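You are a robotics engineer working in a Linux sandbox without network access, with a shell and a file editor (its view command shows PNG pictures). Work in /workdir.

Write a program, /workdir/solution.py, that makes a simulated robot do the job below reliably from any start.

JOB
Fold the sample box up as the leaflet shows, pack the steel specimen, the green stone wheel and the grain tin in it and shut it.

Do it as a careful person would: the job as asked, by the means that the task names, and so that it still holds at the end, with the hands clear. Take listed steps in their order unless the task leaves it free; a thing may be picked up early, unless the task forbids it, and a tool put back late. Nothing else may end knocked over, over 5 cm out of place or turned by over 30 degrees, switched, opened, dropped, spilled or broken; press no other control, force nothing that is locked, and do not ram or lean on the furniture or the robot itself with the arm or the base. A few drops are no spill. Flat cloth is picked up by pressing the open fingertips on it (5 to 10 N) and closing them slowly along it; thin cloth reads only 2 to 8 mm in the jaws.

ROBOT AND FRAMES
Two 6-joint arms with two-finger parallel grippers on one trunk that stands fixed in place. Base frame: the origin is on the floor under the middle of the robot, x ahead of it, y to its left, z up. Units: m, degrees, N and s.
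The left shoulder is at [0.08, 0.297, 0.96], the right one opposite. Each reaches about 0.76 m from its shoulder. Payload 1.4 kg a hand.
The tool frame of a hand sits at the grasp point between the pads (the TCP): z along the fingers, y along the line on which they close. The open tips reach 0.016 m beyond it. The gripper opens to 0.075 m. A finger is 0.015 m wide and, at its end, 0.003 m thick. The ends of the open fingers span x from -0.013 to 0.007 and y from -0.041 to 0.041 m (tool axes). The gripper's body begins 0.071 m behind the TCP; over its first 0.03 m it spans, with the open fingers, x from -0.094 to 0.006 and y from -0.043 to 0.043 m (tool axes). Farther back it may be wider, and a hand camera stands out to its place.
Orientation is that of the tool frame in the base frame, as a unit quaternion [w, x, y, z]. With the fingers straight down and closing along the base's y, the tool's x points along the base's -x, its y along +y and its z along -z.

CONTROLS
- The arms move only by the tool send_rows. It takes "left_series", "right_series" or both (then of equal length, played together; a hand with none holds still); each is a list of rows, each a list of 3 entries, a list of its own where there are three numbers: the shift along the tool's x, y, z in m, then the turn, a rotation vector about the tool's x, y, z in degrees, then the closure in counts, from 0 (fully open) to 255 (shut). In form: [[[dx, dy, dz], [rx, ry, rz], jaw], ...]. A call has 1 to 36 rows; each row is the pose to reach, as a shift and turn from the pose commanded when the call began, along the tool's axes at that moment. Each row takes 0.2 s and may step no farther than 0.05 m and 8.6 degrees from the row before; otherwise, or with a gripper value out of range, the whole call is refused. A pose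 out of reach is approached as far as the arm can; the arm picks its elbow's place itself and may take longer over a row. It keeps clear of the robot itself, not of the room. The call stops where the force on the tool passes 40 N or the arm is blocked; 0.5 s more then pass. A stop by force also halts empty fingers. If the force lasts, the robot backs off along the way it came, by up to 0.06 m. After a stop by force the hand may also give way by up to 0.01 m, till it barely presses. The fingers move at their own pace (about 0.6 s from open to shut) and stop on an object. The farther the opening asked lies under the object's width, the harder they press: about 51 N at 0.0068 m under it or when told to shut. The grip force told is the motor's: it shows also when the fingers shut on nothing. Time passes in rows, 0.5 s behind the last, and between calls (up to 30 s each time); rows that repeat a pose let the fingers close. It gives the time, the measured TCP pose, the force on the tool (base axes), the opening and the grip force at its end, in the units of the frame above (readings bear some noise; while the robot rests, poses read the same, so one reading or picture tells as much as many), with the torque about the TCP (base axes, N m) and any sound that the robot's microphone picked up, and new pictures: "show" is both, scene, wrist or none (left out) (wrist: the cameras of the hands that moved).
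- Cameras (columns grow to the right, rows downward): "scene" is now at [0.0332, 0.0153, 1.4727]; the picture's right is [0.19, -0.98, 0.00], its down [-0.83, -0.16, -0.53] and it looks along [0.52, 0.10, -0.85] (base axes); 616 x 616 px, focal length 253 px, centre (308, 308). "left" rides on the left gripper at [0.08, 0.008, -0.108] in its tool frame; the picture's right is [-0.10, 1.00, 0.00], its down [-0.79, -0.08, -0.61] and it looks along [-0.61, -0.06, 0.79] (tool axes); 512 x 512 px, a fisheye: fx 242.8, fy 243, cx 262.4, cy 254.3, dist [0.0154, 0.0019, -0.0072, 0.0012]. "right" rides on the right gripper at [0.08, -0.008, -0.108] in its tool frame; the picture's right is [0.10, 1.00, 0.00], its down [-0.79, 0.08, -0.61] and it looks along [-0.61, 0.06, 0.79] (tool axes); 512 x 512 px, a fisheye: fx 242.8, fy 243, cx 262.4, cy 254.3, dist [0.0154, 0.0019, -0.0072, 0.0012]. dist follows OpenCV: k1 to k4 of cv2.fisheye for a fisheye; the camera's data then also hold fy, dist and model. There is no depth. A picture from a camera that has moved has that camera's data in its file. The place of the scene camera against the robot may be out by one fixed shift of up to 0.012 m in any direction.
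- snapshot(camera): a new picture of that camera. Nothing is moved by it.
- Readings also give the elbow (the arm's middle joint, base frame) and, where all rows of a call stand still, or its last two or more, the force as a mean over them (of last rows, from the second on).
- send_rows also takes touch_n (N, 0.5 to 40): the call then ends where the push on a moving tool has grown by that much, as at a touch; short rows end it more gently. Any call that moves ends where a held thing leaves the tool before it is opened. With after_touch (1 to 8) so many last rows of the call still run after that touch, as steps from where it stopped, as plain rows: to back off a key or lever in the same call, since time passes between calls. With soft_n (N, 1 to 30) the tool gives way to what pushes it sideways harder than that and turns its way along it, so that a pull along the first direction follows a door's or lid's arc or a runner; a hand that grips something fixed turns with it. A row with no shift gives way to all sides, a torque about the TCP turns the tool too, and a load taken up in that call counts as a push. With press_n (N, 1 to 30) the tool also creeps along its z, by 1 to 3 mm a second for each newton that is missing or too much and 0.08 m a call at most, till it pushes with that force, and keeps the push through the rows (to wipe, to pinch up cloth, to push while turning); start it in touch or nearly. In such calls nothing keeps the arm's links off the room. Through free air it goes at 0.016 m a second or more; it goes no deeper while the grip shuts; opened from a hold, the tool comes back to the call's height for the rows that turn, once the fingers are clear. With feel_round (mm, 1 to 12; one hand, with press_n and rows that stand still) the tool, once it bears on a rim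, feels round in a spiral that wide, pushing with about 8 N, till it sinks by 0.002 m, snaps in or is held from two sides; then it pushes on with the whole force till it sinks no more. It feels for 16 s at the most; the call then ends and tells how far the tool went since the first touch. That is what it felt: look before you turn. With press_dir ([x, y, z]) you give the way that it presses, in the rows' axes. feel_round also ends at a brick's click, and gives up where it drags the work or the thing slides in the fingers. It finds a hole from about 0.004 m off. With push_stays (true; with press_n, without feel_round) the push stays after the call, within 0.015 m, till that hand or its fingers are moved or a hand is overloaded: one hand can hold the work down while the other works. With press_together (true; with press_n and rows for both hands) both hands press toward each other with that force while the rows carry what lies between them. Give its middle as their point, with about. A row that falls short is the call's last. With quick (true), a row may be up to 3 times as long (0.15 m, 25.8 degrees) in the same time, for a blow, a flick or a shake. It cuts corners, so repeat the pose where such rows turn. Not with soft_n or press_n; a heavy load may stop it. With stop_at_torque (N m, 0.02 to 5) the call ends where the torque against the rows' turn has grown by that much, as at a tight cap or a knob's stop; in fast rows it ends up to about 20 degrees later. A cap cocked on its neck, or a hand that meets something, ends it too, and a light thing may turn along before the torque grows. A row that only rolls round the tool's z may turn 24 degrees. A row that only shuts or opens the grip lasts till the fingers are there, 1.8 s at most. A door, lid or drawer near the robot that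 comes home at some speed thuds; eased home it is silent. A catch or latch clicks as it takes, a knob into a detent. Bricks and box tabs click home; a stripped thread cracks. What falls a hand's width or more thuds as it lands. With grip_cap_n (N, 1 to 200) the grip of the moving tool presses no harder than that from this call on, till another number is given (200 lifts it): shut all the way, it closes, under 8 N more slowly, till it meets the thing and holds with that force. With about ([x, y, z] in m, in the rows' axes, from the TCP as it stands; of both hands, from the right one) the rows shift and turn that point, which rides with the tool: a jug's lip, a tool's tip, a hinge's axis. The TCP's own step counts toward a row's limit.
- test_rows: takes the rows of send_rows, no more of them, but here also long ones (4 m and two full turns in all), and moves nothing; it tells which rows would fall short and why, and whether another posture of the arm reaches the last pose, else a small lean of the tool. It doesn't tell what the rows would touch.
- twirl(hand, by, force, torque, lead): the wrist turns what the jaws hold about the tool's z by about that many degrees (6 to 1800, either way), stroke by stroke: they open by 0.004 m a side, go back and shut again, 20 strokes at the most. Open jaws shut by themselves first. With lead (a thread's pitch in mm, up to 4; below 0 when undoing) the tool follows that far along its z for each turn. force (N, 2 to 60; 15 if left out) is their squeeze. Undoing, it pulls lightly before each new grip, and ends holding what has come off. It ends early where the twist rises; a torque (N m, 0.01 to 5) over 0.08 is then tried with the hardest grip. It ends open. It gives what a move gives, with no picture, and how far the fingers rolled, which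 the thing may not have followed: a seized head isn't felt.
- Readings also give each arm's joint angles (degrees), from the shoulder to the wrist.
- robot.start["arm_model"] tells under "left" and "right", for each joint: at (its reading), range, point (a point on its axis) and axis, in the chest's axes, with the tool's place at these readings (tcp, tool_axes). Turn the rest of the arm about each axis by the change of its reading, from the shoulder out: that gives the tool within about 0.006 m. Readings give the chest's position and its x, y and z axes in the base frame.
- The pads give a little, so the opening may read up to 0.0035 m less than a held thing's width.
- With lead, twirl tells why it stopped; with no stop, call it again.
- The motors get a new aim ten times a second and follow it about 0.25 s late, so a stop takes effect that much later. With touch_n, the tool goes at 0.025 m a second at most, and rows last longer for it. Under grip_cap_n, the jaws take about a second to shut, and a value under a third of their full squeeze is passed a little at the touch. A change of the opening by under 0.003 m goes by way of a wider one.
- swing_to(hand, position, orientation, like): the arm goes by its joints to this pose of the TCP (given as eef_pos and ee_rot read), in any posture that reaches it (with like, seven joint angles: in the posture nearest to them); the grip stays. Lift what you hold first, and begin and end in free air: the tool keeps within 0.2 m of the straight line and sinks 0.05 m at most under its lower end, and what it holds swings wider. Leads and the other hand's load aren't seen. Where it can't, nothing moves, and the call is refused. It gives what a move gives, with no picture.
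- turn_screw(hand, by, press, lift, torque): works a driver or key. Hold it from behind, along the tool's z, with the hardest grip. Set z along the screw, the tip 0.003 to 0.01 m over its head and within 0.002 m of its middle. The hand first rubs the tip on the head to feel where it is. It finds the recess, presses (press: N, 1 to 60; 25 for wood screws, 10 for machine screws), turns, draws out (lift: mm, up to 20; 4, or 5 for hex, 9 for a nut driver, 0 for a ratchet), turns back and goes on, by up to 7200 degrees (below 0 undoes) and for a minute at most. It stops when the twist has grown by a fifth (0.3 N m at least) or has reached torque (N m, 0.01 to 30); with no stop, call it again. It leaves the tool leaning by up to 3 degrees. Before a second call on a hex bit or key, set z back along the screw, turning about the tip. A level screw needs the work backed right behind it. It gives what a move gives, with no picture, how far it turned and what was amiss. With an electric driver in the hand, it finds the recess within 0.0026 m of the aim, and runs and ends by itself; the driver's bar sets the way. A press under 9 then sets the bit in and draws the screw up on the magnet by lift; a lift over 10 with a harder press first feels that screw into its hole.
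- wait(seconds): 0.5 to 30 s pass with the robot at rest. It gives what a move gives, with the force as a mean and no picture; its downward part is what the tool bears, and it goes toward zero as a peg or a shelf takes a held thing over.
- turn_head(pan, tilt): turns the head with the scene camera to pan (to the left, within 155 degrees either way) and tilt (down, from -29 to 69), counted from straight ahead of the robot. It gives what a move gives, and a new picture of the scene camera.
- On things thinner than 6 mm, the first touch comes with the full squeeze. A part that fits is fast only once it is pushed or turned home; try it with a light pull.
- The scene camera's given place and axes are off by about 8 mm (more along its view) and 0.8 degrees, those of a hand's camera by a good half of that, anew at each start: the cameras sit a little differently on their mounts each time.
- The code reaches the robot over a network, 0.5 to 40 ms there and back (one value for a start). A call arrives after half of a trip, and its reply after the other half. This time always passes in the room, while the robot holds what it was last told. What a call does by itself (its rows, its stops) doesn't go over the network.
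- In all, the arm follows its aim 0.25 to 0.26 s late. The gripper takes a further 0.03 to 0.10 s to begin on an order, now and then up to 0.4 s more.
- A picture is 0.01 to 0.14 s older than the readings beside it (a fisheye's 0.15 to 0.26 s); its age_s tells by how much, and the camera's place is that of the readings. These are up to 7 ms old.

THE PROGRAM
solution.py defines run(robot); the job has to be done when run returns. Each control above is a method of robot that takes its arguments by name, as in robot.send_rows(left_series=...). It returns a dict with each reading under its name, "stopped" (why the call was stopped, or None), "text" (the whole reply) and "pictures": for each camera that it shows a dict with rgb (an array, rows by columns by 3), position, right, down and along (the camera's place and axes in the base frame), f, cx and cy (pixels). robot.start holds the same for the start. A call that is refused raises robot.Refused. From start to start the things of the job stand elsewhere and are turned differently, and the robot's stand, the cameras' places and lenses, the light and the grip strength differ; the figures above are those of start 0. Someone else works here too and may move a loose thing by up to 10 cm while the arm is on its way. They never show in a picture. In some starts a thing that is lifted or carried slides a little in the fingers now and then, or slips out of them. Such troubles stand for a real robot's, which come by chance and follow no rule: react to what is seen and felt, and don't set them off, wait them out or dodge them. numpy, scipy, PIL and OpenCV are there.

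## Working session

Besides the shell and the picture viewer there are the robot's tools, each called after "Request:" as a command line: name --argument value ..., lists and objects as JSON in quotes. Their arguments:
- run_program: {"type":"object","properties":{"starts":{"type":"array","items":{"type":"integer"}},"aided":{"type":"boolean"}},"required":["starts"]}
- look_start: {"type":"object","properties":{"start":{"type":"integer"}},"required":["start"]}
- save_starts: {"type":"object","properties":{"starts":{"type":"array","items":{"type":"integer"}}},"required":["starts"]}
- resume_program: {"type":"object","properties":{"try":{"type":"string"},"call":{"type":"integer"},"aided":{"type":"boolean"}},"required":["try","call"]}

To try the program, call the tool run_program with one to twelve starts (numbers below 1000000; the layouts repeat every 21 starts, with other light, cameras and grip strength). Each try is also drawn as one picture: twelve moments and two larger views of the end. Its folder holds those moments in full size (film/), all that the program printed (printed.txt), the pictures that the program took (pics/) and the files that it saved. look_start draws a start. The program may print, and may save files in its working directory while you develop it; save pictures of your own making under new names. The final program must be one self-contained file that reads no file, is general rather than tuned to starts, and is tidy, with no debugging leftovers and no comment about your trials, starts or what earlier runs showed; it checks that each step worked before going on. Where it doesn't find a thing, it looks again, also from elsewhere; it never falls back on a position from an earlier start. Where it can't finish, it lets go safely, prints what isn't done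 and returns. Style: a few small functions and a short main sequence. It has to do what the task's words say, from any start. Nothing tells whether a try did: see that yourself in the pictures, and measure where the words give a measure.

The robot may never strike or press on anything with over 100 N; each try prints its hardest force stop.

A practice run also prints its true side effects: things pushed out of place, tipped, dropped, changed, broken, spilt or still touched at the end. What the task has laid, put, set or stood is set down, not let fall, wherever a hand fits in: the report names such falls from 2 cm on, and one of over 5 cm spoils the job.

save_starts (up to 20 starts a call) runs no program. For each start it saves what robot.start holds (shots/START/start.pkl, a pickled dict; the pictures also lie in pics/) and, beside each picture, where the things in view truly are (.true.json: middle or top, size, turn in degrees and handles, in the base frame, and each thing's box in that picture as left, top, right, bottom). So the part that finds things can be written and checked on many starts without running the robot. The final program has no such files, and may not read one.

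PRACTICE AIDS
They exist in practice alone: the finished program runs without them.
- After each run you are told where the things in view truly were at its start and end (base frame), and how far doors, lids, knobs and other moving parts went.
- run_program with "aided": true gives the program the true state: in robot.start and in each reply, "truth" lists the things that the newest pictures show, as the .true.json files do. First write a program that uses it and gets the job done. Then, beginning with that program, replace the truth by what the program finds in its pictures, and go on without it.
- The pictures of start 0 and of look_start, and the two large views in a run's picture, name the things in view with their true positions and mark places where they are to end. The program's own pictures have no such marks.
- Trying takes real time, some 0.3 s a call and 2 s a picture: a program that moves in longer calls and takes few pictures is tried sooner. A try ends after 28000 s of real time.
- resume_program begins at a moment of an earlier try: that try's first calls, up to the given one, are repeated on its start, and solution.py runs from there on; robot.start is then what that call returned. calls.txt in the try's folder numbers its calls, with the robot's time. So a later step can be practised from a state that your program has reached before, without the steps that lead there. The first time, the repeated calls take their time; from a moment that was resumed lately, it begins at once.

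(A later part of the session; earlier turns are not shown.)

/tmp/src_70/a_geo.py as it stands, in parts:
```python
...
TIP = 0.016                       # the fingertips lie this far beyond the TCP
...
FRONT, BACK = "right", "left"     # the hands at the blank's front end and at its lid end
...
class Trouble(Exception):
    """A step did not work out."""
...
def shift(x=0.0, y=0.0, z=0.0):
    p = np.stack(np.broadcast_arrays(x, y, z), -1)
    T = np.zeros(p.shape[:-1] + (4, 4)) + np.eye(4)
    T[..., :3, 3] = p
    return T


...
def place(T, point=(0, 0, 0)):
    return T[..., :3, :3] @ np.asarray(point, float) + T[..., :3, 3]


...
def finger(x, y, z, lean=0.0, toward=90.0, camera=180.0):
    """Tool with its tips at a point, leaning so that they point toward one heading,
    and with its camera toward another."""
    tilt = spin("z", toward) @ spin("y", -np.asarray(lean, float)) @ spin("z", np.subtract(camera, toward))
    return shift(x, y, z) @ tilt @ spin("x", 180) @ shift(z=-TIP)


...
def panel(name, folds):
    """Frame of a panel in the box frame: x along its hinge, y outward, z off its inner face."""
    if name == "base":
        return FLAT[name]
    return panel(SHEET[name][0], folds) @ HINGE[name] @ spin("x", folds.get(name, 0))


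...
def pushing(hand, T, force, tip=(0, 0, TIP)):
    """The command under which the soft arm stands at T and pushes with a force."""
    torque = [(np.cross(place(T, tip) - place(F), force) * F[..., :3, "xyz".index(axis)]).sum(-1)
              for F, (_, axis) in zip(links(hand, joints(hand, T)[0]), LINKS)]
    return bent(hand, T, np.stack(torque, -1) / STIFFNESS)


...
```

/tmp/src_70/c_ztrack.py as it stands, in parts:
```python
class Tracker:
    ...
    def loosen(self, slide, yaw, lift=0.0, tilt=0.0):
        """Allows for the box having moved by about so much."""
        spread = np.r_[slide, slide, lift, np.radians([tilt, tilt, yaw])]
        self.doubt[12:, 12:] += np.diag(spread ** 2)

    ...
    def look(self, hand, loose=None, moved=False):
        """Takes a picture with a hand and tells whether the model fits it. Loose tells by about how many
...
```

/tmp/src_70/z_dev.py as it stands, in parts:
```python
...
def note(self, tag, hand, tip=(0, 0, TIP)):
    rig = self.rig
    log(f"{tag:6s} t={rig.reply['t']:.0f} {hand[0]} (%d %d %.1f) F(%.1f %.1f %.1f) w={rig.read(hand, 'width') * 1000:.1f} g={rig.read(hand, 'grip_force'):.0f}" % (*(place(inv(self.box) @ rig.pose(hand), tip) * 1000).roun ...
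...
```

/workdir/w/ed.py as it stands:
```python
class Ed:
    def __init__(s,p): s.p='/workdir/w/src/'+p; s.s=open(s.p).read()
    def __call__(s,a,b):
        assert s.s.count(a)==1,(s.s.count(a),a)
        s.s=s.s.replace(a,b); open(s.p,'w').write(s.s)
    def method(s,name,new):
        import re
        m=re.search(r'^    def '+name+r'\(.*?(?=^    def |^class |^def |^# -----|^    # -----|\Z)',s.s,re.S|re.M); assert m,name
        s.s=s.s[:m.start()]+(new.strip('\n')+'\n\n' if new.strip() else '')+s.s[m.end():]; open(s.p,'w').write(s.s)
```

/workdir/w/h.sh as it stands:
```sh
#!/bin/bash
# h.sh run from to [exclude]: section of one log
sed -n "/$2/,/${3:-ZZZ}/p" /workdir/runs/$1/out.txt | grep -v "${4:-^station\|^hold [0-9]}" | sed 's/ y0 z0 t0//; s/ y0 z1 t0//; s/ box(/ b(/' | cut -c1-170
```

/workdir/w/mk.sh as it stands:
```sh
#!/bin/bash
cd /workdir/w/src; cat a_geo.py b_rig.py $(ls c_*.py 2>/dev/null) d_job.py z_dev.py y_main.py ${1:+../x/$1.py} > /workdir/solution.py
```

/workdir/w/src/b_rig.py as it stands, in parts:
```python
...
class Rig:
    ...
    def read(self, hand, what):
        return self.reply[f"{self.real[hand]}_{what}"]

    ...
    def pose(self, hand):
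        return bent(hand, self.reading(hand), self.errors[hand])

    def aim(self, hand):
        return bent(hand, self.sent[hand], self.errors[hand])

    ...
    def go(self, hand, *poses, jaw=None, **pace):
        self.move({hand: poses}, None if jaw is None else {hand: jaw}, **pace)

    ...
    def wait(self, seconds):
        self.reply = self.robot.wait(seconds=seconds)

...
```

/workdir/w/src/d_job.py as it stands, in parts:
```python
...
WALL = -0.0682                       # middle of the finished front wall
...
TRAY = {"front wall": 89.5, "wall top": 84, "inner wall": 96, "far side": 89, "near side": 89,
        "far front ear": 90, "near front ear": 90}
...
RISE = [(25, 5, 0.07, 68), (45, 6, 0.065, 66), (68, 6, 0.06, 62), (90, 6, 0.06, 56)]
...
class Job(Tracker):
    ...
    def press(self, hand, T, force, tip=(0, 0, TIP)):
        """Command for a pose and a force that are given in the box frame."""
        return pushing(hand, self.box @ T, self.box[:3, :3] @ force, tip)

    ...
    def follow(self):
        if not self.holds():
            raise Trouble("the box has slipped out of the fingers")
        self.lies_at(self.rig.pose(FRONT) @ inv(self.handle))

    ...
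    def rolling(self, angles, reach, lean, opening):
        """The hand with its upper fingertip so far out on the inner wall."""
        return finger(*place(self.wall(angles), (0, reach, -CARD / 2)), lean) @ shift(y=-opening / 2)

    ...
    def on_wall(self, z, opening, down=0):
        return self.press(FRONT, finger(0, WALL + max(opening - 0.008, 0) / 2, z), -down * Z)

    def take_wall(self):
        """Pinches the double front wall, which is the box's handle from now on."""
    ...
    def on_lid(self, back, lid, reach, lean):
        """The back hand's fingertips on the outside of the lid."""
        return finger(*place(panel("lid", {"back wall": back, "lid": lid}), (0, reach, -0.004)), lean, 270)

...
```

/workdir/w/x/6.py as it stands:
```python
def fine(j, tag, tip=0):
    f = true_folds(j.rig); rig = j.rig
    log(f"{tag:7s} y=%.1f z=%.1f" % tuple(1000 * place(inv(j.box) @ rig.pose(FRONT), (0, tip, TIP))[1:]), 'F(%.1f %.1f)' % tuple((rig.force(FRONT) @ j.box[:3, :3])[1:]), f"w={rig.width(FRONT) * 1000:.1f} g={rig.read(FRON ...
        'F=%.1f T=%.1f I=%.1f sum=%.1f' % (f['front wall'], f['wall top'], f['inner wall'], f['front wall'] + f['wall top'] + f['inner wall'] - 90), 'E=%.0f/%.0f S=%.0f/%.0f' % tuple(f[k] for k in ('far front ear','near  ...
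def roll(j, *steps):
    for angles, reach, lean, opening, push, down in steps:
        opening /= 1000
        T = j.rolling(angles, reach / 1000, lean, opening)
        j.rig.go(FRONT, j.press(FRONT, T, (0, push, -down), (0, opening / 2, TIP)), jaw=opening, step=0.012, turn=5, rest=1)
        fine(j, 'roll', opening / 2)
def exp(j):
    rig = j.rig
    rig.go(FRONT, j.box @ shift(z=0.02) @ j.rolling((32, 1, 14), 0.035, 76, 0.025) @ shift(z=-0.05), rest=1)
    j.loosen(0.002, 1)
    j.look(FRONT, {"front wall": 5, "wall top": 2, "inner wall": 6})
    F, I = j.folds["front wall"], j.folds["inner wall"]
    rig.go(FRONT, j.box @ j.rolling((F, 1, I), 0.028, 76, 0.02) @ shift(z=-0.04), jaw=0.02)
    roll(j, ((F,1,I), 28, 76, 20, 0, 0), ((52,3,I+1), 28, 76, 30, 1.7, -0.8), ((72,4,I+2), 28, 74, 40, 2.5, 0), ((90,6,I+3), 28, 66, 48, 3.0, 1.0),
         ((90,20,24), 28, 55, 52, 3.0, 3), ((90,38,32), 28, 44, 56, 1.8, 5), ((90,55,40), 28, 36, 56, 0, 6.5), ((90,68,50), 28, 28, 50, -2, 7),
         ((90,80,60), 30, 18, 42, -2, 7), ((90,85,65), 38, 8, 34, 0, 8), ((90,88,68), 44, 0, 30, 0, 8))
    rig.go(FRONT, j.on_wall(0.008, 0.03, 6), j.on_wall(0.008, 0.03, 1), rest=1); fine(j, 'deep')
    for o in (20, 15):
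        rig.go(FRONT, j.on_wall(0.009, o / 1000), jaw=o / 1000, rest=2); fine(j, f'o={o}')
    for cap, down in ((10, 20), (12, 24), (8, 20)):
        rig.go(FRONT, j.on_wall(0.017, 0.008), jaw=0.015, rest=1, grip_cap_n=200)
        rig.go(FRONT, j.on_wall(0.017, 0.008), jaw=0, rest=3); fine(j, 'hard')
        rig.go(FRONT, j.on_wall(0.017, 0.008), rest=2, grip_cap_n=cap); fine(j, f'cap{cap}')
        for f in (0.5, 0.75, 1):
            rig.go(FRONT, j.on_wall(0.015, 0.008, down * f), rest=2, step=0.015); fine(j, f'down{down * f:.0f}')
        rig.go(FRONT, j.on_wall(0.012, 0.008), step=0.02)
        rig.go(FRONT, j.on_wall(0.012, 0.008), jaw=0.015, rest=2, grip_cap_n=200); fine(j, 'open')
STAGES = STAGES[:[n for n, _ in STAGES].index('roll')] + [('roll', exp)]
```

```bash
cd /workdir/w; for s in 071_start2 071_start6 071_start8 071_start10 069_start5 069_start7; do echo "## $s"; ./h.sh $s "==== back" "==== steel" | grep "^under\|^down\|^rise\|^look" | cut -c1-110;  ./h.sh $s "==== shut" | grep "^rise" | cut -c1-110; done
```

```text
## 071_start2
under  t=440 l (-4 204 12.7) F(0.4 0.6 -0.8) w=0.0 g=39 b(2 -6) y1 z19 t15 
down   t=441 l (-2 179 50.3) F(1.4 1.5 -1.2) w=0.0 g=40 b(3 -7) y1 z2 t1 lid=12 
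rise   t=443 l (-3 72 100.7) F(-0.3 1.5 0.0) w=0.0 g=40 b(3 -7) y1 z1 t0 B=81 lid=9 
look256 r 410/3 d(0 -5 0|-0 0 0) T:84/80 B:39/37 lid:1/0 b(2 0) I=99 B=37 
rise   t=568 l (-1 69 107.7) F(-0.5 0.9 -0.2) w=0.2 g=40 b(1 -1) Eb=90 B=88 lid=5 
## 071_start6
under  t=478 l (-3 204 13.7) F(0.4 -0.7 -0.7) w=0.1 g=39 b(-3 1) y0 z21 t15 
down   t=480 l (-3 180 50.7) F(0.3 2.2 -1.9) w=0.1 g=38 b(-2 -1) y0 z3 t2 lid=12 
rise   t=482 l (-1 70 101.4) F(0.6 1.0 -0.9) w=0.1 g=38 b(-2 -1) y0 z2 t1 B=86 lid=8 
look278 r 400/3 d(-3 2 0|-0 0 -0) B:39/38 lid:1/0 b(1 -1) I=98 B=38 
rise   t=578 l (-4 70 102.7) F(-0.5 0.8 -0.9) w=0.2 g=39 b(0 -1) B=88 lid=5 
## 071_start8
under  t=463 l (-3 205 13.0) F(0.9 -0.2 -0.5) w=0.0 g=43 b(0 -1) y1 z19 t15 
down   t=464 l (-3 180 48.8) F(0.3 1.2 -1.7) w=0.0 g=43 b(1 -2) y1 z3 t2 lid=12 
rise   t=466 l (-3 71 99.1) F(-0.0 2.0 -1.3) w=0.0 g=44 b(2 -4) y1 z2 t1 B=83 lid=8 
look268 r 412/1 d(-2 -2 0|-0 0 1) T:84/80 B:38/38 lid:2/0 b(3 0) I=99 B=38 
rise   t=567 l (-4 72 100.0) F(-0.6 1.4 -1.7) w=0.0 g=39 b(2 -1) B=87 lid=5 
## 071_start10
under  t=465 l (-3 205 14.4) F(2.0 1.0 -1.5) w=0.0 g=39 b(-1 -6) y0 z19 t15 
down   t=467 l (-2 181 50.8) F(1.5 0.9 -2.6) w=0.0 g=40 b(-1 -8) y0 z2 t1 lid=12 
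rise   t=469 l (-3 72 100.6) F(-1.6 1.1 -1.1) w=0.0 g=40 b(0 -10) B=79 lid=9 
look267 r 370/14 d(-1 -8 0|-0 0 0) B:36/36 lid:2/0 b(1 2) B=36 
rise   t=567 l (-4 70 102.5) F(-0.5 1.7 -0.6) w=0.0 g=38 b(0 0) B=88 lid=5 
## 069_start5
under  t=447 l (-4 205 15.0) F(0.4 -0.3 -0.5) w=0.1 g=40 b(0 -4) y0 z20 t15 
down   t=448 l (-5 181 50.1) F(1.2 0.8 -1.4) w=0.1 g=39 b(1 -6) y0 z3 t2 lid=12 
rise   t=450 l (-2 73 99.3) F(-0.5 1.7 0.3) w=0.1 g=39 b(1 -8) y0 z2 t1 B=80 lid=8 
look262 r 363/5 d(0 -5 0|-0 0 0) B:37/36 lid:1/0 b(2 0) I=97 B=36 
rise   t=539 l (-3 71 101.0) F(-1.6 2.2 -0.3) w=0.0 g=41 b(2 0) B=88 lid=5 
## 069_start7
under  t=486 l (-7 205 12.2) F(1.4 1.3 -0.8) w=0.0 g=42 b(3 -1) y0 z19 t15 
down   t=488 l (-5 181 48.3) F(1.7 1.1 -1.0) w=0.0 g=42 b(4 1) y0 z4 t2 B=18 lid=12 
rise   t=490 l (-3 72 100.5) F(-2.2 0.6 0.4) w=0.0 g=42 b(4 1) y0 z3 t2 B=85 lid=8 
look279 r 305/5 d(1 -2 0|-0 -0 0) T:84/79 B:37/37 lid:1/-0 b(2 2) I=100 B=37 
rise   t=589 l (-2 70 100.4) F(-0.2 0.6 -0.2) w=0.0 g=40 b(0 0) B=89 lid=5 
```

```bash
cd /workdir/w; python3 - <<'EOF'
s=open('x/6.py').read()
a=s.index("         ((90,20,24)"); b=s.index("STAGES =")
s=s[:a]+'''         ((90,20,24), 28, 55, 52, 3.0, 3), ((90,38,32), 28, 44, 56, 1.8, 5), ((90,55,40), 28, 36, 56, 0, 6.5))
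    rig.wait(2); fine(j, 'wait', 0.028)
    roll(j, ((80,42,26), 28, 50, 50, 0, 0), ((48,36,19), 22, 68, 40, -0.3, -0.5), ((48,36,19), 11, 68, 36, -0.3, 0), ((70,38,20), 11, 62, 42, 1.8, 1), ((90,42,21), 11, 54, 43, 2, 5),
         ((90,68,23), 11, 45, 42, 0.5, 12), ((90,92,23), 12, 36, 42, 0, 13))
    rig.wait(1.5); fine(j, 'wait', 0.021)
    roll(j, ((90, 95, 37), 26, 24, 35, 0, 9), ((90, 95, 50), 35, 10, 31, 0, 10), ((90, 95, 60), 44, 0, 30, 0, 10))
    rig.go(FRONT, j.on_wall(0.008, 0.03, 6), j.on_wall(0.008, 0.03, 1), rest=1); fine(j, 'deep')
    for o in (20, 15):
        rig.go(FRONT, j.on_wall(0.008, o / 1000), jaw=o / 1000, rest=2); fine(j, f'o={o}')
    def tilt(lean, down): return j.press(FRONT, finger(0, WALL + 0.001, 0.008, lean), -down * Z)
    for rep in range(3):
        rig.go(FRONT, tilt(5, 0), rest=1)
        rig.go(FRONT, tilt(5, 0), jaw=0, rest=4); fine(j, 'hard')
        for lean in (0, -5, -10):
            rig.go(FRONT, tilt(lean, 6), rest=2); fine(j, f'lean{lean}')
        rig.go(FRONT, rig.aim(FRONT), jaw=0.016, rest=2); fine(j, 'open')
        rig.go(FRONT, tilt(0, 0), rest=1); fine(j, 'back')
'''+s[b:]
open('x/6.py','w').write(s)
EOF
./mk.sh 6
```

```text
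(no output)
```

Request:
resume_program --try "071_start9" --call 186 --aided true

```text
start 9: the program ran to its end; ended at 386 s after 34 calls; force stops 1, the hardest at 40 N; side effects: sample box is still touched; picture: runs/074_start9/film.png
truly, at the start (base frame, m): sample box middle [0.512, 0.226, 0.741], turned 142.0 degrees; steel specimen middle [0.598, -0.126, 0.75], turned 11.0 degrees; sample box inside top [0.511, 0.225, 0.743], turned 142.0 degrees; green stone wheel middle [0.457, -0.194, 0.749], turned 179.0 degrees; grain tin middle [0.432, 0.492, 0.749], turned 151.0 degrees; sample box right back ear middle [0.37, 0.216, 0.741], turned to 0.0 degrees (shut 90.0, open 0.0); sample box right lid wing middle [0.321, 0.135, 0.741], turned to 0.0 degrees (shut 90.0, open 0.0); sample box lid flap middle [0.345, 0.012, 0.741], turned to 0.0 degrees (shut 90.0, open 0.0); sample box right side middle [0.428, 0.291, 0.741], turned to 0.0 degrees (shut 90.0, open 0.0); sample box back wall middle [0.453, 0.151, 0.741], turned to -0.0 degrees (shut 90.0, open 0.0); sample box lid middle [0.397, 0.079, 0.741], turned to 0.0 degrees (shut 90.0, open 0.0); sample box right front ear middle [0.488, 0.368, 0.741], turned to -0.0 degrees (shut 90.0, open 0.0); sample box left lid wing middle [0.471, 0.019, 0.741], turned to 0.0 degrees (shut 90.0, open 0.0); sample box left back ear middle [0.537, 0.086, 0.741], turned to 0.0 degrees (shut 90.0, open 0.0); sample box front wall middle [0.571, 0.302, 0.741], turned to -0.0 degrees (shut 90.0, open 0.0); sample box left side middle [0.595, 0.161, 0.741], turned to -0.0 degrees (shut 90.0, open 0.0)
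truly, at the end (base frame, m): sample box middle [0.371, -0.109, 0.742], turned -175.0 degrees; steel specimen middle [0.594, -0.34, 0.75], turned -1.0 degrees; sample box inside top [0.371, -0.111, 0.743], turned -175.0 degrees; green stone wheel middle [0.518, -0.354, 0.749], turned -103.0 degrees; grain tin middle [0.432, 0.492, 0.749], turned 151.0 degrees; sample box front wall middle [0.364, -0.038, 0.766], turned to 89.6 degrees (shut 90.0, open 0.0); sample box inner wall middle [0.365, -0.045, 0.767], turned to 101.8 degrees (shut 90.0, open 0.0); sample box wall top middle [0.365, -0.041, 0.79], turned to 77.1 degrees (shut 90.0, open 0.0); sample box right front ear middle [0.312, -0.046, 0.766], turned to 89.6 degrees (shut 90.0, open 0.0); sample box left front ear middle [0.417, -0.036, 0.766], turned to 89.6 degrees (shut 90.0, open 0.0); sample box right back ear middle [0.323, -0.183, 0.766], turned to 87.2 degrees (shut 90.0, open 0.0); sample box back wall middle [0.38, -0.204, 0.742], turned to 0.0 degrees (shut 90.0, open 0.0); sample box right side middle [0.289, -0.117, 0.766], turned to 89.4 degrees (shut 90.0, open 0.0); sample box left back ear middle [0.432, -0.174, 0.765], turned to 84.7 degrees (shut 90.0, open 0.0); sample box left side middle [0.452, -0.102, 0.766], turned to 90.0 degrees (shut 90.0, open 0.0); sample box lid middle [0.388, -0.295, 0.742], turned to -0.0 degrees (shut 90.0, open 0.0)
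truly, parts that move: sample box right back ear turns from 90 (shut) to 0 (open) degrees: 0 at the start, 0 to 87.3 on the way, 87.2 at the end; sample box right lid wing turns from 90 (shut) to 0 (open) degrees: 0 at the start, 0 to 0 on the way, 0 at the end; sample box lid flap turns from 90 (shut) to 0 (open) degrees: 0 at the start, 0 to 0 on the way, 0 at the end; sample box right side turns from 90 (shut) to 0 (open) degrees: 0 at the start, 0 to 90.2 on the way, 89.4 at the end; sample box back wall turns from 90 (shut) to 0 (open) degrees: -0 at the start, -0.7 to 3.8 on the way, 0 at the end; sample box lid turns from 90 (shut) to 0 (open) degrees: 0 at the start, -0.2 to 0 on the way, -0 at the end; sample box right front ear turns from 90 (shut) to 0 (open) degrees: -0 at the start, -0 to 92.8 on the way, 89.6 at the end; sample box left lid wing turns from 90 (shut) to 0 (open) degrees: 0 at the start, 0 to 0 on the way, 0 at the end
```

```bash
cd /workdir/w; sed -n '9,$p' $(ls -d ../runs/* | tail -1)/out.txt | cut -c1-100
```

```text
roll    y=-39.0 z=51.0 F(0.9 5.7) w=56.5 g=2 F=84.0 T=64.2 I=34.9 sum=93.1 E=89/89 S=84/84 
wait    y=-38.7 z=51.0 F(0.0 4.1) w=56.5 g=2 F=84.0 T=64.6 I=34.9 sum=93.5 E=89/89 S=84/84 
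roll    y=-52.2 z=70.8 F(-1.3 2.3) w=49.4 g=0 F=75.4 T=48.7 I=23.6 sum=57.7 E=87/87 S=85/85 
roll    y=-99.9 z=68.4 F(-0.8 -0.0) w=39.4 g=0 F=47.9 T=34.2 I=17.4 sum=9.5 E=82/83 S=85/85 
roll    y=-103.3 z=55.2 F(1.2 0.7) w=35.7 g=0 F=47.9 T=34.2 I=17.4 sum=9.5 E=82/83 S=85/85 
roll    y=-81.8 z=61.5 F(-1.6 2.0) w=41.6 g=0 F=65.0 T=36.4 I=17.4 sum=28.8 E=85/85 S=83/83 
roll    y=-58.8 z=58.5 F(-0.9 4.5) w=43.1 g=1 F=83.4 T=51.8 I=21.1 sum=66.3 E=88/88 S=83/83 
roll    y=-56.5 z=44.1 F(1.8 8.3) w=43.5 g=4 F=85.2 T=86.8 I=30.2 sum=112.2 E=89/89 S=89/89 
roll    y=-56.0 z=42.2 F(1.3 10.9) w=43.5 g=4 F=86.1 T=89.6 I=33.2 sum=118.9 E=89/89 S=90/90 
wait    y=-56.0 z=42.0 F(2.1 10.4) w=43.5 g=4 F=86.4 T=90.2 I=33.2 sum=119.8 E=89/89 S=90/90 
roll    y=-46.5 z=27.8 F(0.6 3.9) w=34.8 g=2 F=88.3 T=97.4 I=45.5 sum=141.2 E=90/90 S=90/90 
roll    y=-45.4 z=6.5 F(1.8 2.5) w=31.3 g=1 F=88.7 T=96.9 I=61.9 sum=157.5 E=90/90 S=90/90 
roll    y=-41.1 z=4.1 F(0.2 7.1) w=30.0 g=0 F=88.6 T=96.7 I=57.7 sum=153.0 E=90/90 S=90/90 
deep    y=-55.1 z=5.6 F(1.6 -0.6) w=29.5 g=5 F=88.6 T=95.7 I=58.7 sum=153.0 E=90/90 S=90/90 
   FAULT stopped in row 3 (left hand): the held thing left the tool; the comman [] of 3
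o=20    y=-62.3 z=6.5 F(1.3 -0.0) w=20.0 g=0 F=89.6 T=70.1 I=106.5 sum=176.2 E=90/90 S=90/90 
o=15    y=-63.8 z=5.9 F(1.1 -0.5) w=15.0 g=0 F=89.6 T=70.1 I=106.5 sum=176.2 E=90/90 S=90/90 
hard    y=-66.1 z=5.1 F(4.9 0.9) w=9.1 g=52 F=89.8 T=72.5 I=107.8 sum=180.1 E=90/90 S=90/90 
lean0   y=-66.3 z=4.3 F(-1.9 4.2) w=8.4 g=52 F=90.3 T=74.6 I=105.7 sum=180.6 E=90/90 S=90/90 
lean-5  y=-65.2 z=5.4 F(-4.8 3.7) w=9.0 g=52 F=90.5 T=74.8 I=105.5 sum=180.8 E=90/90 S=90/90 
lean-10 y=-63.5 z=13.4 F(-7.0 6.0) w=9.3 g=53 F=90.6 T=74.9 I=105.4 sum=180.9 E=90/90 S=90/90 
   FAULT stopped in row 1 (left hand): the force on the tool passed its limit a [] of 4
TROUBLE stopped in row 1 (left hand): the force on the tool passed its limit at 40 N (the readings a
```

```bash
cd /workdir/w; python3 - <<'EOF'
s=open('x/6.py').read()
a=s.index("    for rep in range(3):"); b=s.index("STAGES =")
s=s[:a]+'''    for rep in range(4):
        rig.go(FRONT, tilt(6, 0), rest=1)
        rig.go(FRONT, tilt(6, 0), jaw=0, rest=4); fine(j, 'hard')
        rig.go(FRONT, tilt(-3, 9), rest=2, turn=3); fine(j, 'lean')
        rig.go(FRONT, tilt(-1, 5), jaw=0.016, rest=2); fine(j, 'open')
'''+s[b:]
open('x/6.py','w').write(s)
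EOF
./mk.sh 6; for s in 1 9; do grep -B3 -A2 "passed its limit" ../runs/071_start$s/out.txt | cut -c1-130; done
```

```text
fly right up 0.0 back 0.0 free 30.0
fly left up 0.0 back 0.0 free 30.0
good steel 0.98 at (0.338 0.329) off (-1 3) y1
   FAULT stopped in row 6 (right hand): the force on the tool passed its limit  [] of 6
RETRY stopped in row 6 (right hand): the force on the tool passed its limit at 40 N (the readings are from after the stop); the co
fly left up 0.0 back 0.0 free 30.0
box again [0.332 0.    0.74 ] 0.5549932268888977
transfer green stone wheel left lean 24 0 slack 22.0 13.0 to [0.63 0.24 0.74]
fly left up 0.0 back 0.0 free 30.0
good green 0.98 at (0.449 0.188) off (-7 -5)
   FAULT stopped in row 6 (right hand): the force on the tool passed its limit  [] of 6
RETRY stopped in row 6 (right hand): the force on the tool passed its limit at 40 N (the readings are from after the stop); the co
fly left up 0.0 back 0.0 free 30.0
box again [ 0.504 -0.236  0.74 ] 0.7151805074020451
```

Request:
resume_program --try "071_start1" --call 208 --aided true

```text
start 1: the program ran to its end; ended at 435 s after 43 calls; force stops 1, the hardest at 40 N; side effects: sample box is still touched; sample box inner is still touched; picture: runs/075_start1/film.png
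truly, at the start (base frame, m): sample box middle [0.327, 0.007, 0.741], turned 151.0 degrees; steel specimen middle [0.34, -0.325, 0.75], turned 123.0 degrees; sample box inside top [0.327, 0.005, 0.743], turned 151.0 degrees; green stone wheel middle [0.448, -0.263, 0.749], turned 102.0 degrees; grain tin middle [0.252, 0.206, 0.749], turned -16.0 degrees; sample box right side middle [0.235, 0.057, 0.741], turned to -0.0 degrees (shut 90.0, open 0.0); sample box left lid wing middle [0.321, -0.205, 0.741], turned to 0.0 degrees (shut 90.0, open 0.0); sample box right front ear middle [0.281, 0.143, 0.741], turned to -0.0 degrees (shut 90.0, open 0.0); sample box right back ear middle [0.189, -0.026, 0.741], turned to 0.0 degrees (shut 90.0, open 0.0); sample box lid middle [0.238, -0.157, 0.741], turned to -0.0 degrees (shut 90.0, open 0.0); sample box left back ear middle [0.375, -0.127, 0.741], turned to 0.0 degrees (shut 90.0, open 0.0); sample box front wall middle [0.373, 0.091, 0.741], turned to -0.0 degrees (shut 90.0, open 0.0); sample box back wall middle [0.282, -0.077, 0.741], turned to -0.0 degrees (shut 90.0, open 0.0); sample box lid flap middle [0.197, -0.232, 0.741], turned to 0.0 degrees (shut 90.0, open 0.0); sample box wall top middle [0.386, 0.115, 0.741], turned to -0.0 degrees (shut 90.0, open 0.0); sample box inner wall middle [0.399, 0.139, 0.741], turned to 0.0 degrees (shut 90.0, open 0.0)
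truly, at the end (base frame, m): sample box middle [0.357, -0.064, 0.741], turned -171.0 degrees; steel specimen middle [0.315, -0.363, 0.75], turned 116.0 degrees; sample box inside top [0.357, -0.065, 0.743], turned -171.0 degrees; green stone wheel middle [0.446, -0.47, 0.749], turned 45.0 degrees; sample box front wall middle [0.345, 0.007, 0.766], turned to 89.5 degrees (shut 90.0, open 0.0); sample box inner wall middle [0.346, 0.001, 0.766], turned to 92.3 degrees (shut 90.0, open 0.0); sample box wall top middle [0.346, 0.004, 0.79], turned to 88.2 degrees (shut 90.0, open 0.0); sample box left front ear middle [0.397, 0.012, 0.766], turned to 89.6 degrees (shut 90.0, open 0.0); sample box right front ear middle [0.294, -0.005, 0.766], turned to 89.6 degrees (shut 90.0, open 0.0); sample box right back ear middle [0.314, -0.141, 0.766], turned to 87.5 degrees (shut 90.0, open 0.0); sample box back wall middle [0.372, -0.158, 0.741], turned to 0.1 degrees (shut 90.0, open 0.0); sample box left back ear middle [0.422, -0.124, 0.766], turned to 85.8 degrees (shut 90.0, open 0.0); sample box right side middle [0.276, -0.077, 0.766], turned to 89.2 degrees (shut 90.0, open 0.0); sample box left side middle [0.437, -0.051, 0.766], turned to 89.4 degrees (shut 90.0, open 0.0); sample box lid middle [0.387, -0.248, 0.741], turned to -0.0 degrees (shut 90.0, open 0.0); sample box right lid wing middle [0.293, -0.266, 0.742], turned to 0.5 degrees (shut 90.0, open 0.0)
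truly, parts that move: sample box right side turns from 90 (shut) to 0 (open) degrees: -0 at the start, -0 to 151.2 on the way, 89.2 at the end; sample box left lid wing turns from 90 (shut) to 0 (open) degrees: 0 at the start, 0 to 1 on the way, 0.9 at the end; sample box right front ear turns from 90 (shut) to 0 (open) degrees: -0 at the start, -39.2 to 141 on the way, 89.6 at the end; sample box right back ear turns from 90 (shut) to 0 (open) degrees: 0 at the start, -39.8 to 152 on the way, 87.5 at the end; sample box lid turns from 90 (shut) to 0 (open) degrees: -0 at the start, -0.4 to 3.9 on the way, -0 at the end; sample box left back ear turns from 90 (shut) to 0 (open) degrees: 0 at the start, -51.6 to 150.8 on the way, 85.8 at the end; sample box front wall turns from 90 (shut) to 0 (open) degrees: -0 at the start, -1.6 to 90.7 on the way, 89.5 at the end; sample box back wall turns from 90 (shut) to 0 (open) degrees: -0 at the start, -1.6 to 4 on the way, 0.1 at the end
```

```bash
cd /workdir/w; sed -n '6,$p' $(ls -d ../runs/* | tail -1)/out.txt | cut -c1-100
```

```text
roll    y=-59.9 z=86.7 F(-2.3 0.8) w=48.2 g=1 F=82.0 T=7.2 I=19.6 sum=18.8 E=88/88 S=84/82 
roll    y=-49.3 z=77.4 F(-1.1 2.4) w=52.3 g=0 F=90.6 T=8.7 I=21.1 sum=30.4 E=91/91 S=84/82 
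roll    y=-39.2 z=69.5 F(-0.3 5.1) w=56.3 g=2 F=90.7 T=23.4 I=30.6 sum=54.7 E=92/92 S=84/82 
roll    y=-38.2 z=52.7 F(1.3 4.3) w=56.6 g=2 F=84.1 T=61.3 I=32.5 sum=87.9 E=89/89 S=84/84 
wait    y=-38.3 z=52.3 F(1.7 4.5) w=56.6 g=2 F=83.5 T=63.1 I=32.5 sum=89.1 E=89/88 S=84/84 
roll    y=-53.9 z=69.9 F(-1.3 0.1) w=50.6 g=0 F=74.3 T=45.6 I=20.5 sum=50.4 E=87/87 S=85/85 
roll    y=-99.5 z=68.3 F(0.6 1.3) w=40.5 g=0 F=47.6 T=33.6 I=16.1 sum=7.3 E=83/82 S=85/85 
roll    y=-103.6 z=54.7 F(-0.3 0.2) w=35.4 g=0 F=47.6 T=33.6 I=16.1 sum=7.3 E=83/82 S=85/85 
roll    y=-80.8 z=61.5 F(-0.7 0.1) w=42.6 g=0 F=61.5 T=35.5 I=16.2 sum=23.2 E=85/85 S=84/84 
roll    y=-59.1 z=57.2 F(-1.4 4.1) w=42.4 g=1 F=74.1 T=58.5 I=22.6 sum=65.2 E=87/87 S=84/83 
roll    y=-58.0 z=45.8 F(-1.3 11.3) w=43.0 g=4 F=73.3 T=83.3 I=29.0 sum=95.6 E=89/89 S=90/90 
roll    y=-58.0 z=46.1 F(-2.5 15.0) w=43.0 g=3 F=73.4 T=83.4 I=28.9 sum=95.7 E=89/89 S=90/90 
wait    y=-57.9 z=46.1 F(-1.1 12.6) w=43.0 g=3 F=73.6 T=83.4 I=28.8 sum=95.8 E=89/89 S=90/90 
roll    y=-46.0 z=43.8 F(-2.8 12.1) w=35.8 g=2 F=82.2 T=85.3 I=29.8 sum=107.3 E=97/89 S=92/90 
roll    y=-44.4 z=43.4 F(-3.7 17.3) w=31.6 g=0 F=82.6 T=85.0 I=30.8 sum=108.4 E=97/89 S=92/90 
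roll    y=-42.8 z=42.4 F(-2.7 20.5) w=30.2 g=0 F=83.1 T=83.3 I=34.5 sum=110.9 E=96/89 S=92/90 
deep    y=-55.4 z=42.1 F(-1.9 12.4) w=30.2 g=0 F=83.3 T=82.9 I=35.7 sum=111.9 E=96/89 S=92/90 
o=20    y=-55.9 z=27.7 F(-0.1 6.9) w=18.3 g=3 F=88.7 T=97.5 I=58.9 sum=155.1 E=90/90 S=91/90 
o=15    y=-57.1 z=27.8 F(-0.1 7.6) w=16.5 g=19 F=88.7 T=95.8 I=63.5 sum=158.0 E=90/90 S=91/90 
hard    y=-57.7 z=27.9 F(-1.7 6.3) w=15.4 g=58 F=88.7 T=94.7 I=65.2 sum=158.6 E=90/90 S=91/90 
lean    y=-57.0 z=28.0 F(-4.9 13.6) w=15.5 g=58 F=89.2 T=92.4 I=67.8 sum=159.4 E=90/90 S=91/90 
open    y=-55.9 z=10.4 F(-0.8 6.2) w=18.1 g=27 F=89.2 T=80.5 I=85.5 sum=165.2 E=90/90 S=90/90 
   FAULT stopped in row 3 (left hand): the held thing left the tool; the comman [] of 3
hard    y=-59.3 z=10.7 F(4.7 2.2) w=11.5 g=58 F=89.5 T=70.4 I=106.1 sum=176.0 E=90/90 S=90/90 
lean    y=-62.5 z=9.7 F(-0.6 8.7) w=8.7 g=58 F=90.4 T=79.2 I=101.3 sum=180.9 E=90/90 S=89/89 
open    y=-62.2 z=2.8 F(2.6 3.8) w=15.6 g=0 F=89.5 T=79.0 I=100.0 sum=178.5 E=90/90 S=89/89 
   SOUND heard: click, click ['heard']
hard    y=-64.1 z=4.7 F(5.6 0.2) w=9.1 g=58 F=89.5 T=82.7 I=97.9 sum=180.1 E=90/90 S=89/89 2
lean    y=-64.8 z=4.0 F(-2.3 7.8) w=8.3 g=58 F=90.5 T=84.6 I=96.1 sum=181.2 E=90/90 S=89/89 2
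open    y=-66.3 z=2.9 F(1.5 3.7) w=15.7 g=0 F=89.4 T=83.9 I=95.2 sum=178.5 E=90/90 S=89/89 2
hard    y=-65.7 z=3.6 F(5.1 -0.3) w=9.3 g=58 F=89.4 T=86.5 I=94.1 sum=180.0 E=90/90 S=89/89 2
lean    y=-66.1 z=2.6 F(-1.9 6.9) w=8.3 g=58 F=90.5 T=88.4 I=92.3 sum=181.2 E=90/90 S=89/89 2
open    y=-69.1 z=3.3 F(1.8 2.2) w=15.4 g=0 F=89.5 T=88.2 I=92.3 sum=180.0 E=90/90 S=89/89 2
```

```bash
cd /workdir/w; cat > /tmp/e.py <<'EOF'
import sys; sys.path.insert(0,'/workdir/w')
from ed import Ed
d=Ed('d_job.py')
d.method('roll','''
    def roll(self, *steps):
        """Each step: angles of the three front creases, the fingertip's place on the inner wall (mm),
        the hand's lean, its opening (mm), and its forces forward and down."""
        for angles, reach, lean, opening, push, down in steps:
            opening /= 1000
            T = self.rolling(angles, reach / 1000, lean, opening)
            command = self.press(FRONT, T, (0, push, -down), (0, opening / 2, TIP))
            self.rig.go(FRONT, command, jaw=opening, step=0.012, turn=5, rest=1)
            self.note("roll", FRONT, (0, opening / 2, TIP))
''')
d.method('roll_over','''
    def roll_over(self):
        """Rolls the inner wall over the ears. It is first pushed far out, since a hard push would turn the
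        ears into its way, and then near its root, which folds the wall's top."""
        rig = self.rig
        rig.go(FRONT, self.box @ shift(z=0.02) @ self.rolling((32, 1, 14), 0.035, 76, 0.025) @ shift(z=-0.05), rest=1)
        self.loosen(0.002, 1)
        self.look(FRONT, {"front wall": 5, "wall top": 2, "inner wall": 6})
        rest = self.folds["front wall"], 1, self.folds["inner wall"]
        rig.go(FRONT, self.box @ self.rolling(rest, 0.028, 76, 0.02) @ shift(z=-0.04), jaw=0.02)
        self.roll((rest, 28, 76, 20, 0, 0), ((52, 3, 14), 28, 76, 30, 1.7, -0.8), ((72, 4, 15), 28, 74, 40, 2.5, 0),
                  ((90, 6, 16), 28, 66, 48, 3, 1), ((90, 20, 24), 28, 55, 52, 3, 3),
                  ((90, 38, 32), 28, 44, 56, 1.8, 5), ((90, 55, 40), 28, 36, 56, 0.5, 6.5))
        rig.wait(2)
        for more in (0, -2, 1.5, -1, 2.5):
            self.roll(((80, 42, 26), 28, 50, 50, 0, 0), ((48, 36, 19), 22, 68, 40, -0.3, -0.5),
                      ((48, 36, 19), 11, 68, 36, -0.3, 0), ((70, 38, 20), 11, 62, 42, 2.3, 0.5),
                      ((90, 42, 21), 11, 54, 43, 3.8 + more, 3), ((90, 68, 23), 11, 45, 42, 2.8 + more, 11),
                      ((90, 92, 23), 12, 36, 42, 1 + more / 2, 13))
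            rig.wait(1.5)
            self.roll(((90, 95, 37), 26, 24, 35, 0, 9))
            if place(inv(self.box) @ rig.pose(FRONT), (0, 0.0175, TIP))[2] < 0.038:
                return self.roll(((90, 95, 50), 35, 10, 31, 0, 10), ((90, 95, 60), 44, 0, 30, 0, 10))
        raise Trouble("the top of the front wall does not fold")
''')
d.method('on_wall','''
    def on_wall(self, opening, down=0, lean=0):
        """Command for fingers that reach down to the foot of the front wall on both its sides."""
        return self.press(FRONT, finger(0, WALL + max(opening - 0.008, 0) / 2, 0.008, lean), -down * Z)
''')
d.method('seat','''
    def seat(self):
        """Squeezes the inner wall home at its foot. Rocking that pinch inward works the tabs into their slots."""
        rig = self.rig
        rig.go(FRONT, self.on_wall(0.03, 8), self.on_wall(0.03, 2), rest=1)
        self.note("deep", FRONT)
        for opening in (0.02, 0.015):
            rig.go(FRONT, self.on_wall(opening), jaw=opening, rest=2)
        for _ in range(8):
            self.latched = rig.clicks >= 2
            rig.go(FRONT, self.on_wall(0.01, 0, 6), rest=1)
            rig.go(FRONT, rig.aim(FRONT), jaw=0, rest=4)
            rig.go(FRONT, self.on_wall(0.01, 9, -3), rest=2, turn=3)
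            rig.go(FRONT, self.on_wall(0.01, 5, -1), jaw=0.016, rest=2)
            self.note("rock", FRONT)
            if self.latched:
                break
        else:
            raise Trouble("the tabs do not click home")
        self.folds.update(TRAY)
        rig.go(FRONT, self.on_wall(0), jaw=0.025)
        self.take_wall()
        rig.go(BACK, self.hold, shift(z=0.1) @ self.hold)
''')
d('''        rig.go(hand, shift(z=0.035) @ tool, pushing(hand, shift(z=-0.016) @ tool, -2 * Z), step=0.02, rest=1)
''','''        rig.go(hand, shift(z=0.03) @ tool)
        rig.go(hand, pushing(hand, shift(z=-0.014) @ tool, -2 * Z), step=0.006, rest=1)
''')
d('''RISE = [(25, 5, 0.07, 68), (45, 6, 0.065, 66), (68, 6, 0.06, 62), (90, 6, 0.06, 56)]''','''RISE = [(25, 5, 0.064, 68), (45, 6, 0.054, 66), (68, 6, 0.06, 62), (90, 6, 0.066, 56)]''')
d.method('push_lid','''
    def push_lid(self, back, lid, reach, lean, force, pull=0.0):
        """Command for that pose with a push on the lid, and a pull along it that keeps its crease straight."""
        axes = panel("lid", {"back wall": back, "lid": lid})[:3, :3]
        return self.press(BACK, self.on_lid(back, lid, reach, lean), axes @ (0, pull, force))
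''')
d('''        self.note("down", BACK)
        rig.go(BACK, *(self.push_lid(*p, 1.5) for p in RISE[1:]), rest=1)''','''        self.follow()
        self.note("down", BACK)
        rig.go(BACK, *(self.push_lid(*p, 1.7, 0.7) for p in RISE[1:]), rest=1)''')
d('''        self.note("steady", FRONT)
        rig.go(BACK, *(self.push_lid(*p, 1.5) for p in RISE[1:]), rest=1)''','''        self.note("steady", FRONT)
        rig.go(BACK, *(self.push_lid(*p, 1.5, 0.7) for p in RISE[1:]), rest=1)''')
d('''self.look(FRONT, {"back wall": 10, "lid": 4})''','''self.look(FRONT, {"back wall": 12, "lid": 12})''')
d('''TRAY = {"front wall": 89.5, "wall top": 84, "inner wall": 96,''','''TRAY = {"front wall": 89.5, "wall top": 86, "inner wall": 94,''')
EOF
python3 /tmp/e.py && ./mk.sh && timeout 500 python3 mock2.py 8 | tail -2; grep -c . /tmp/out.txt; grep -i "error\|TROUBLE" /tmp/out.txt | head -3
```

```text
fly right up 0.0 back 0.0 free 30.0
mock time 510 calls 297
205
scene error [ 0. -0.  0.]
errors [[0.0, 0.0, 0.0, 0.0, 0.0, 0.0], [0.0, 0.0, 0.0, 0.0, 0.0, 0.0]] [0, 0]
```

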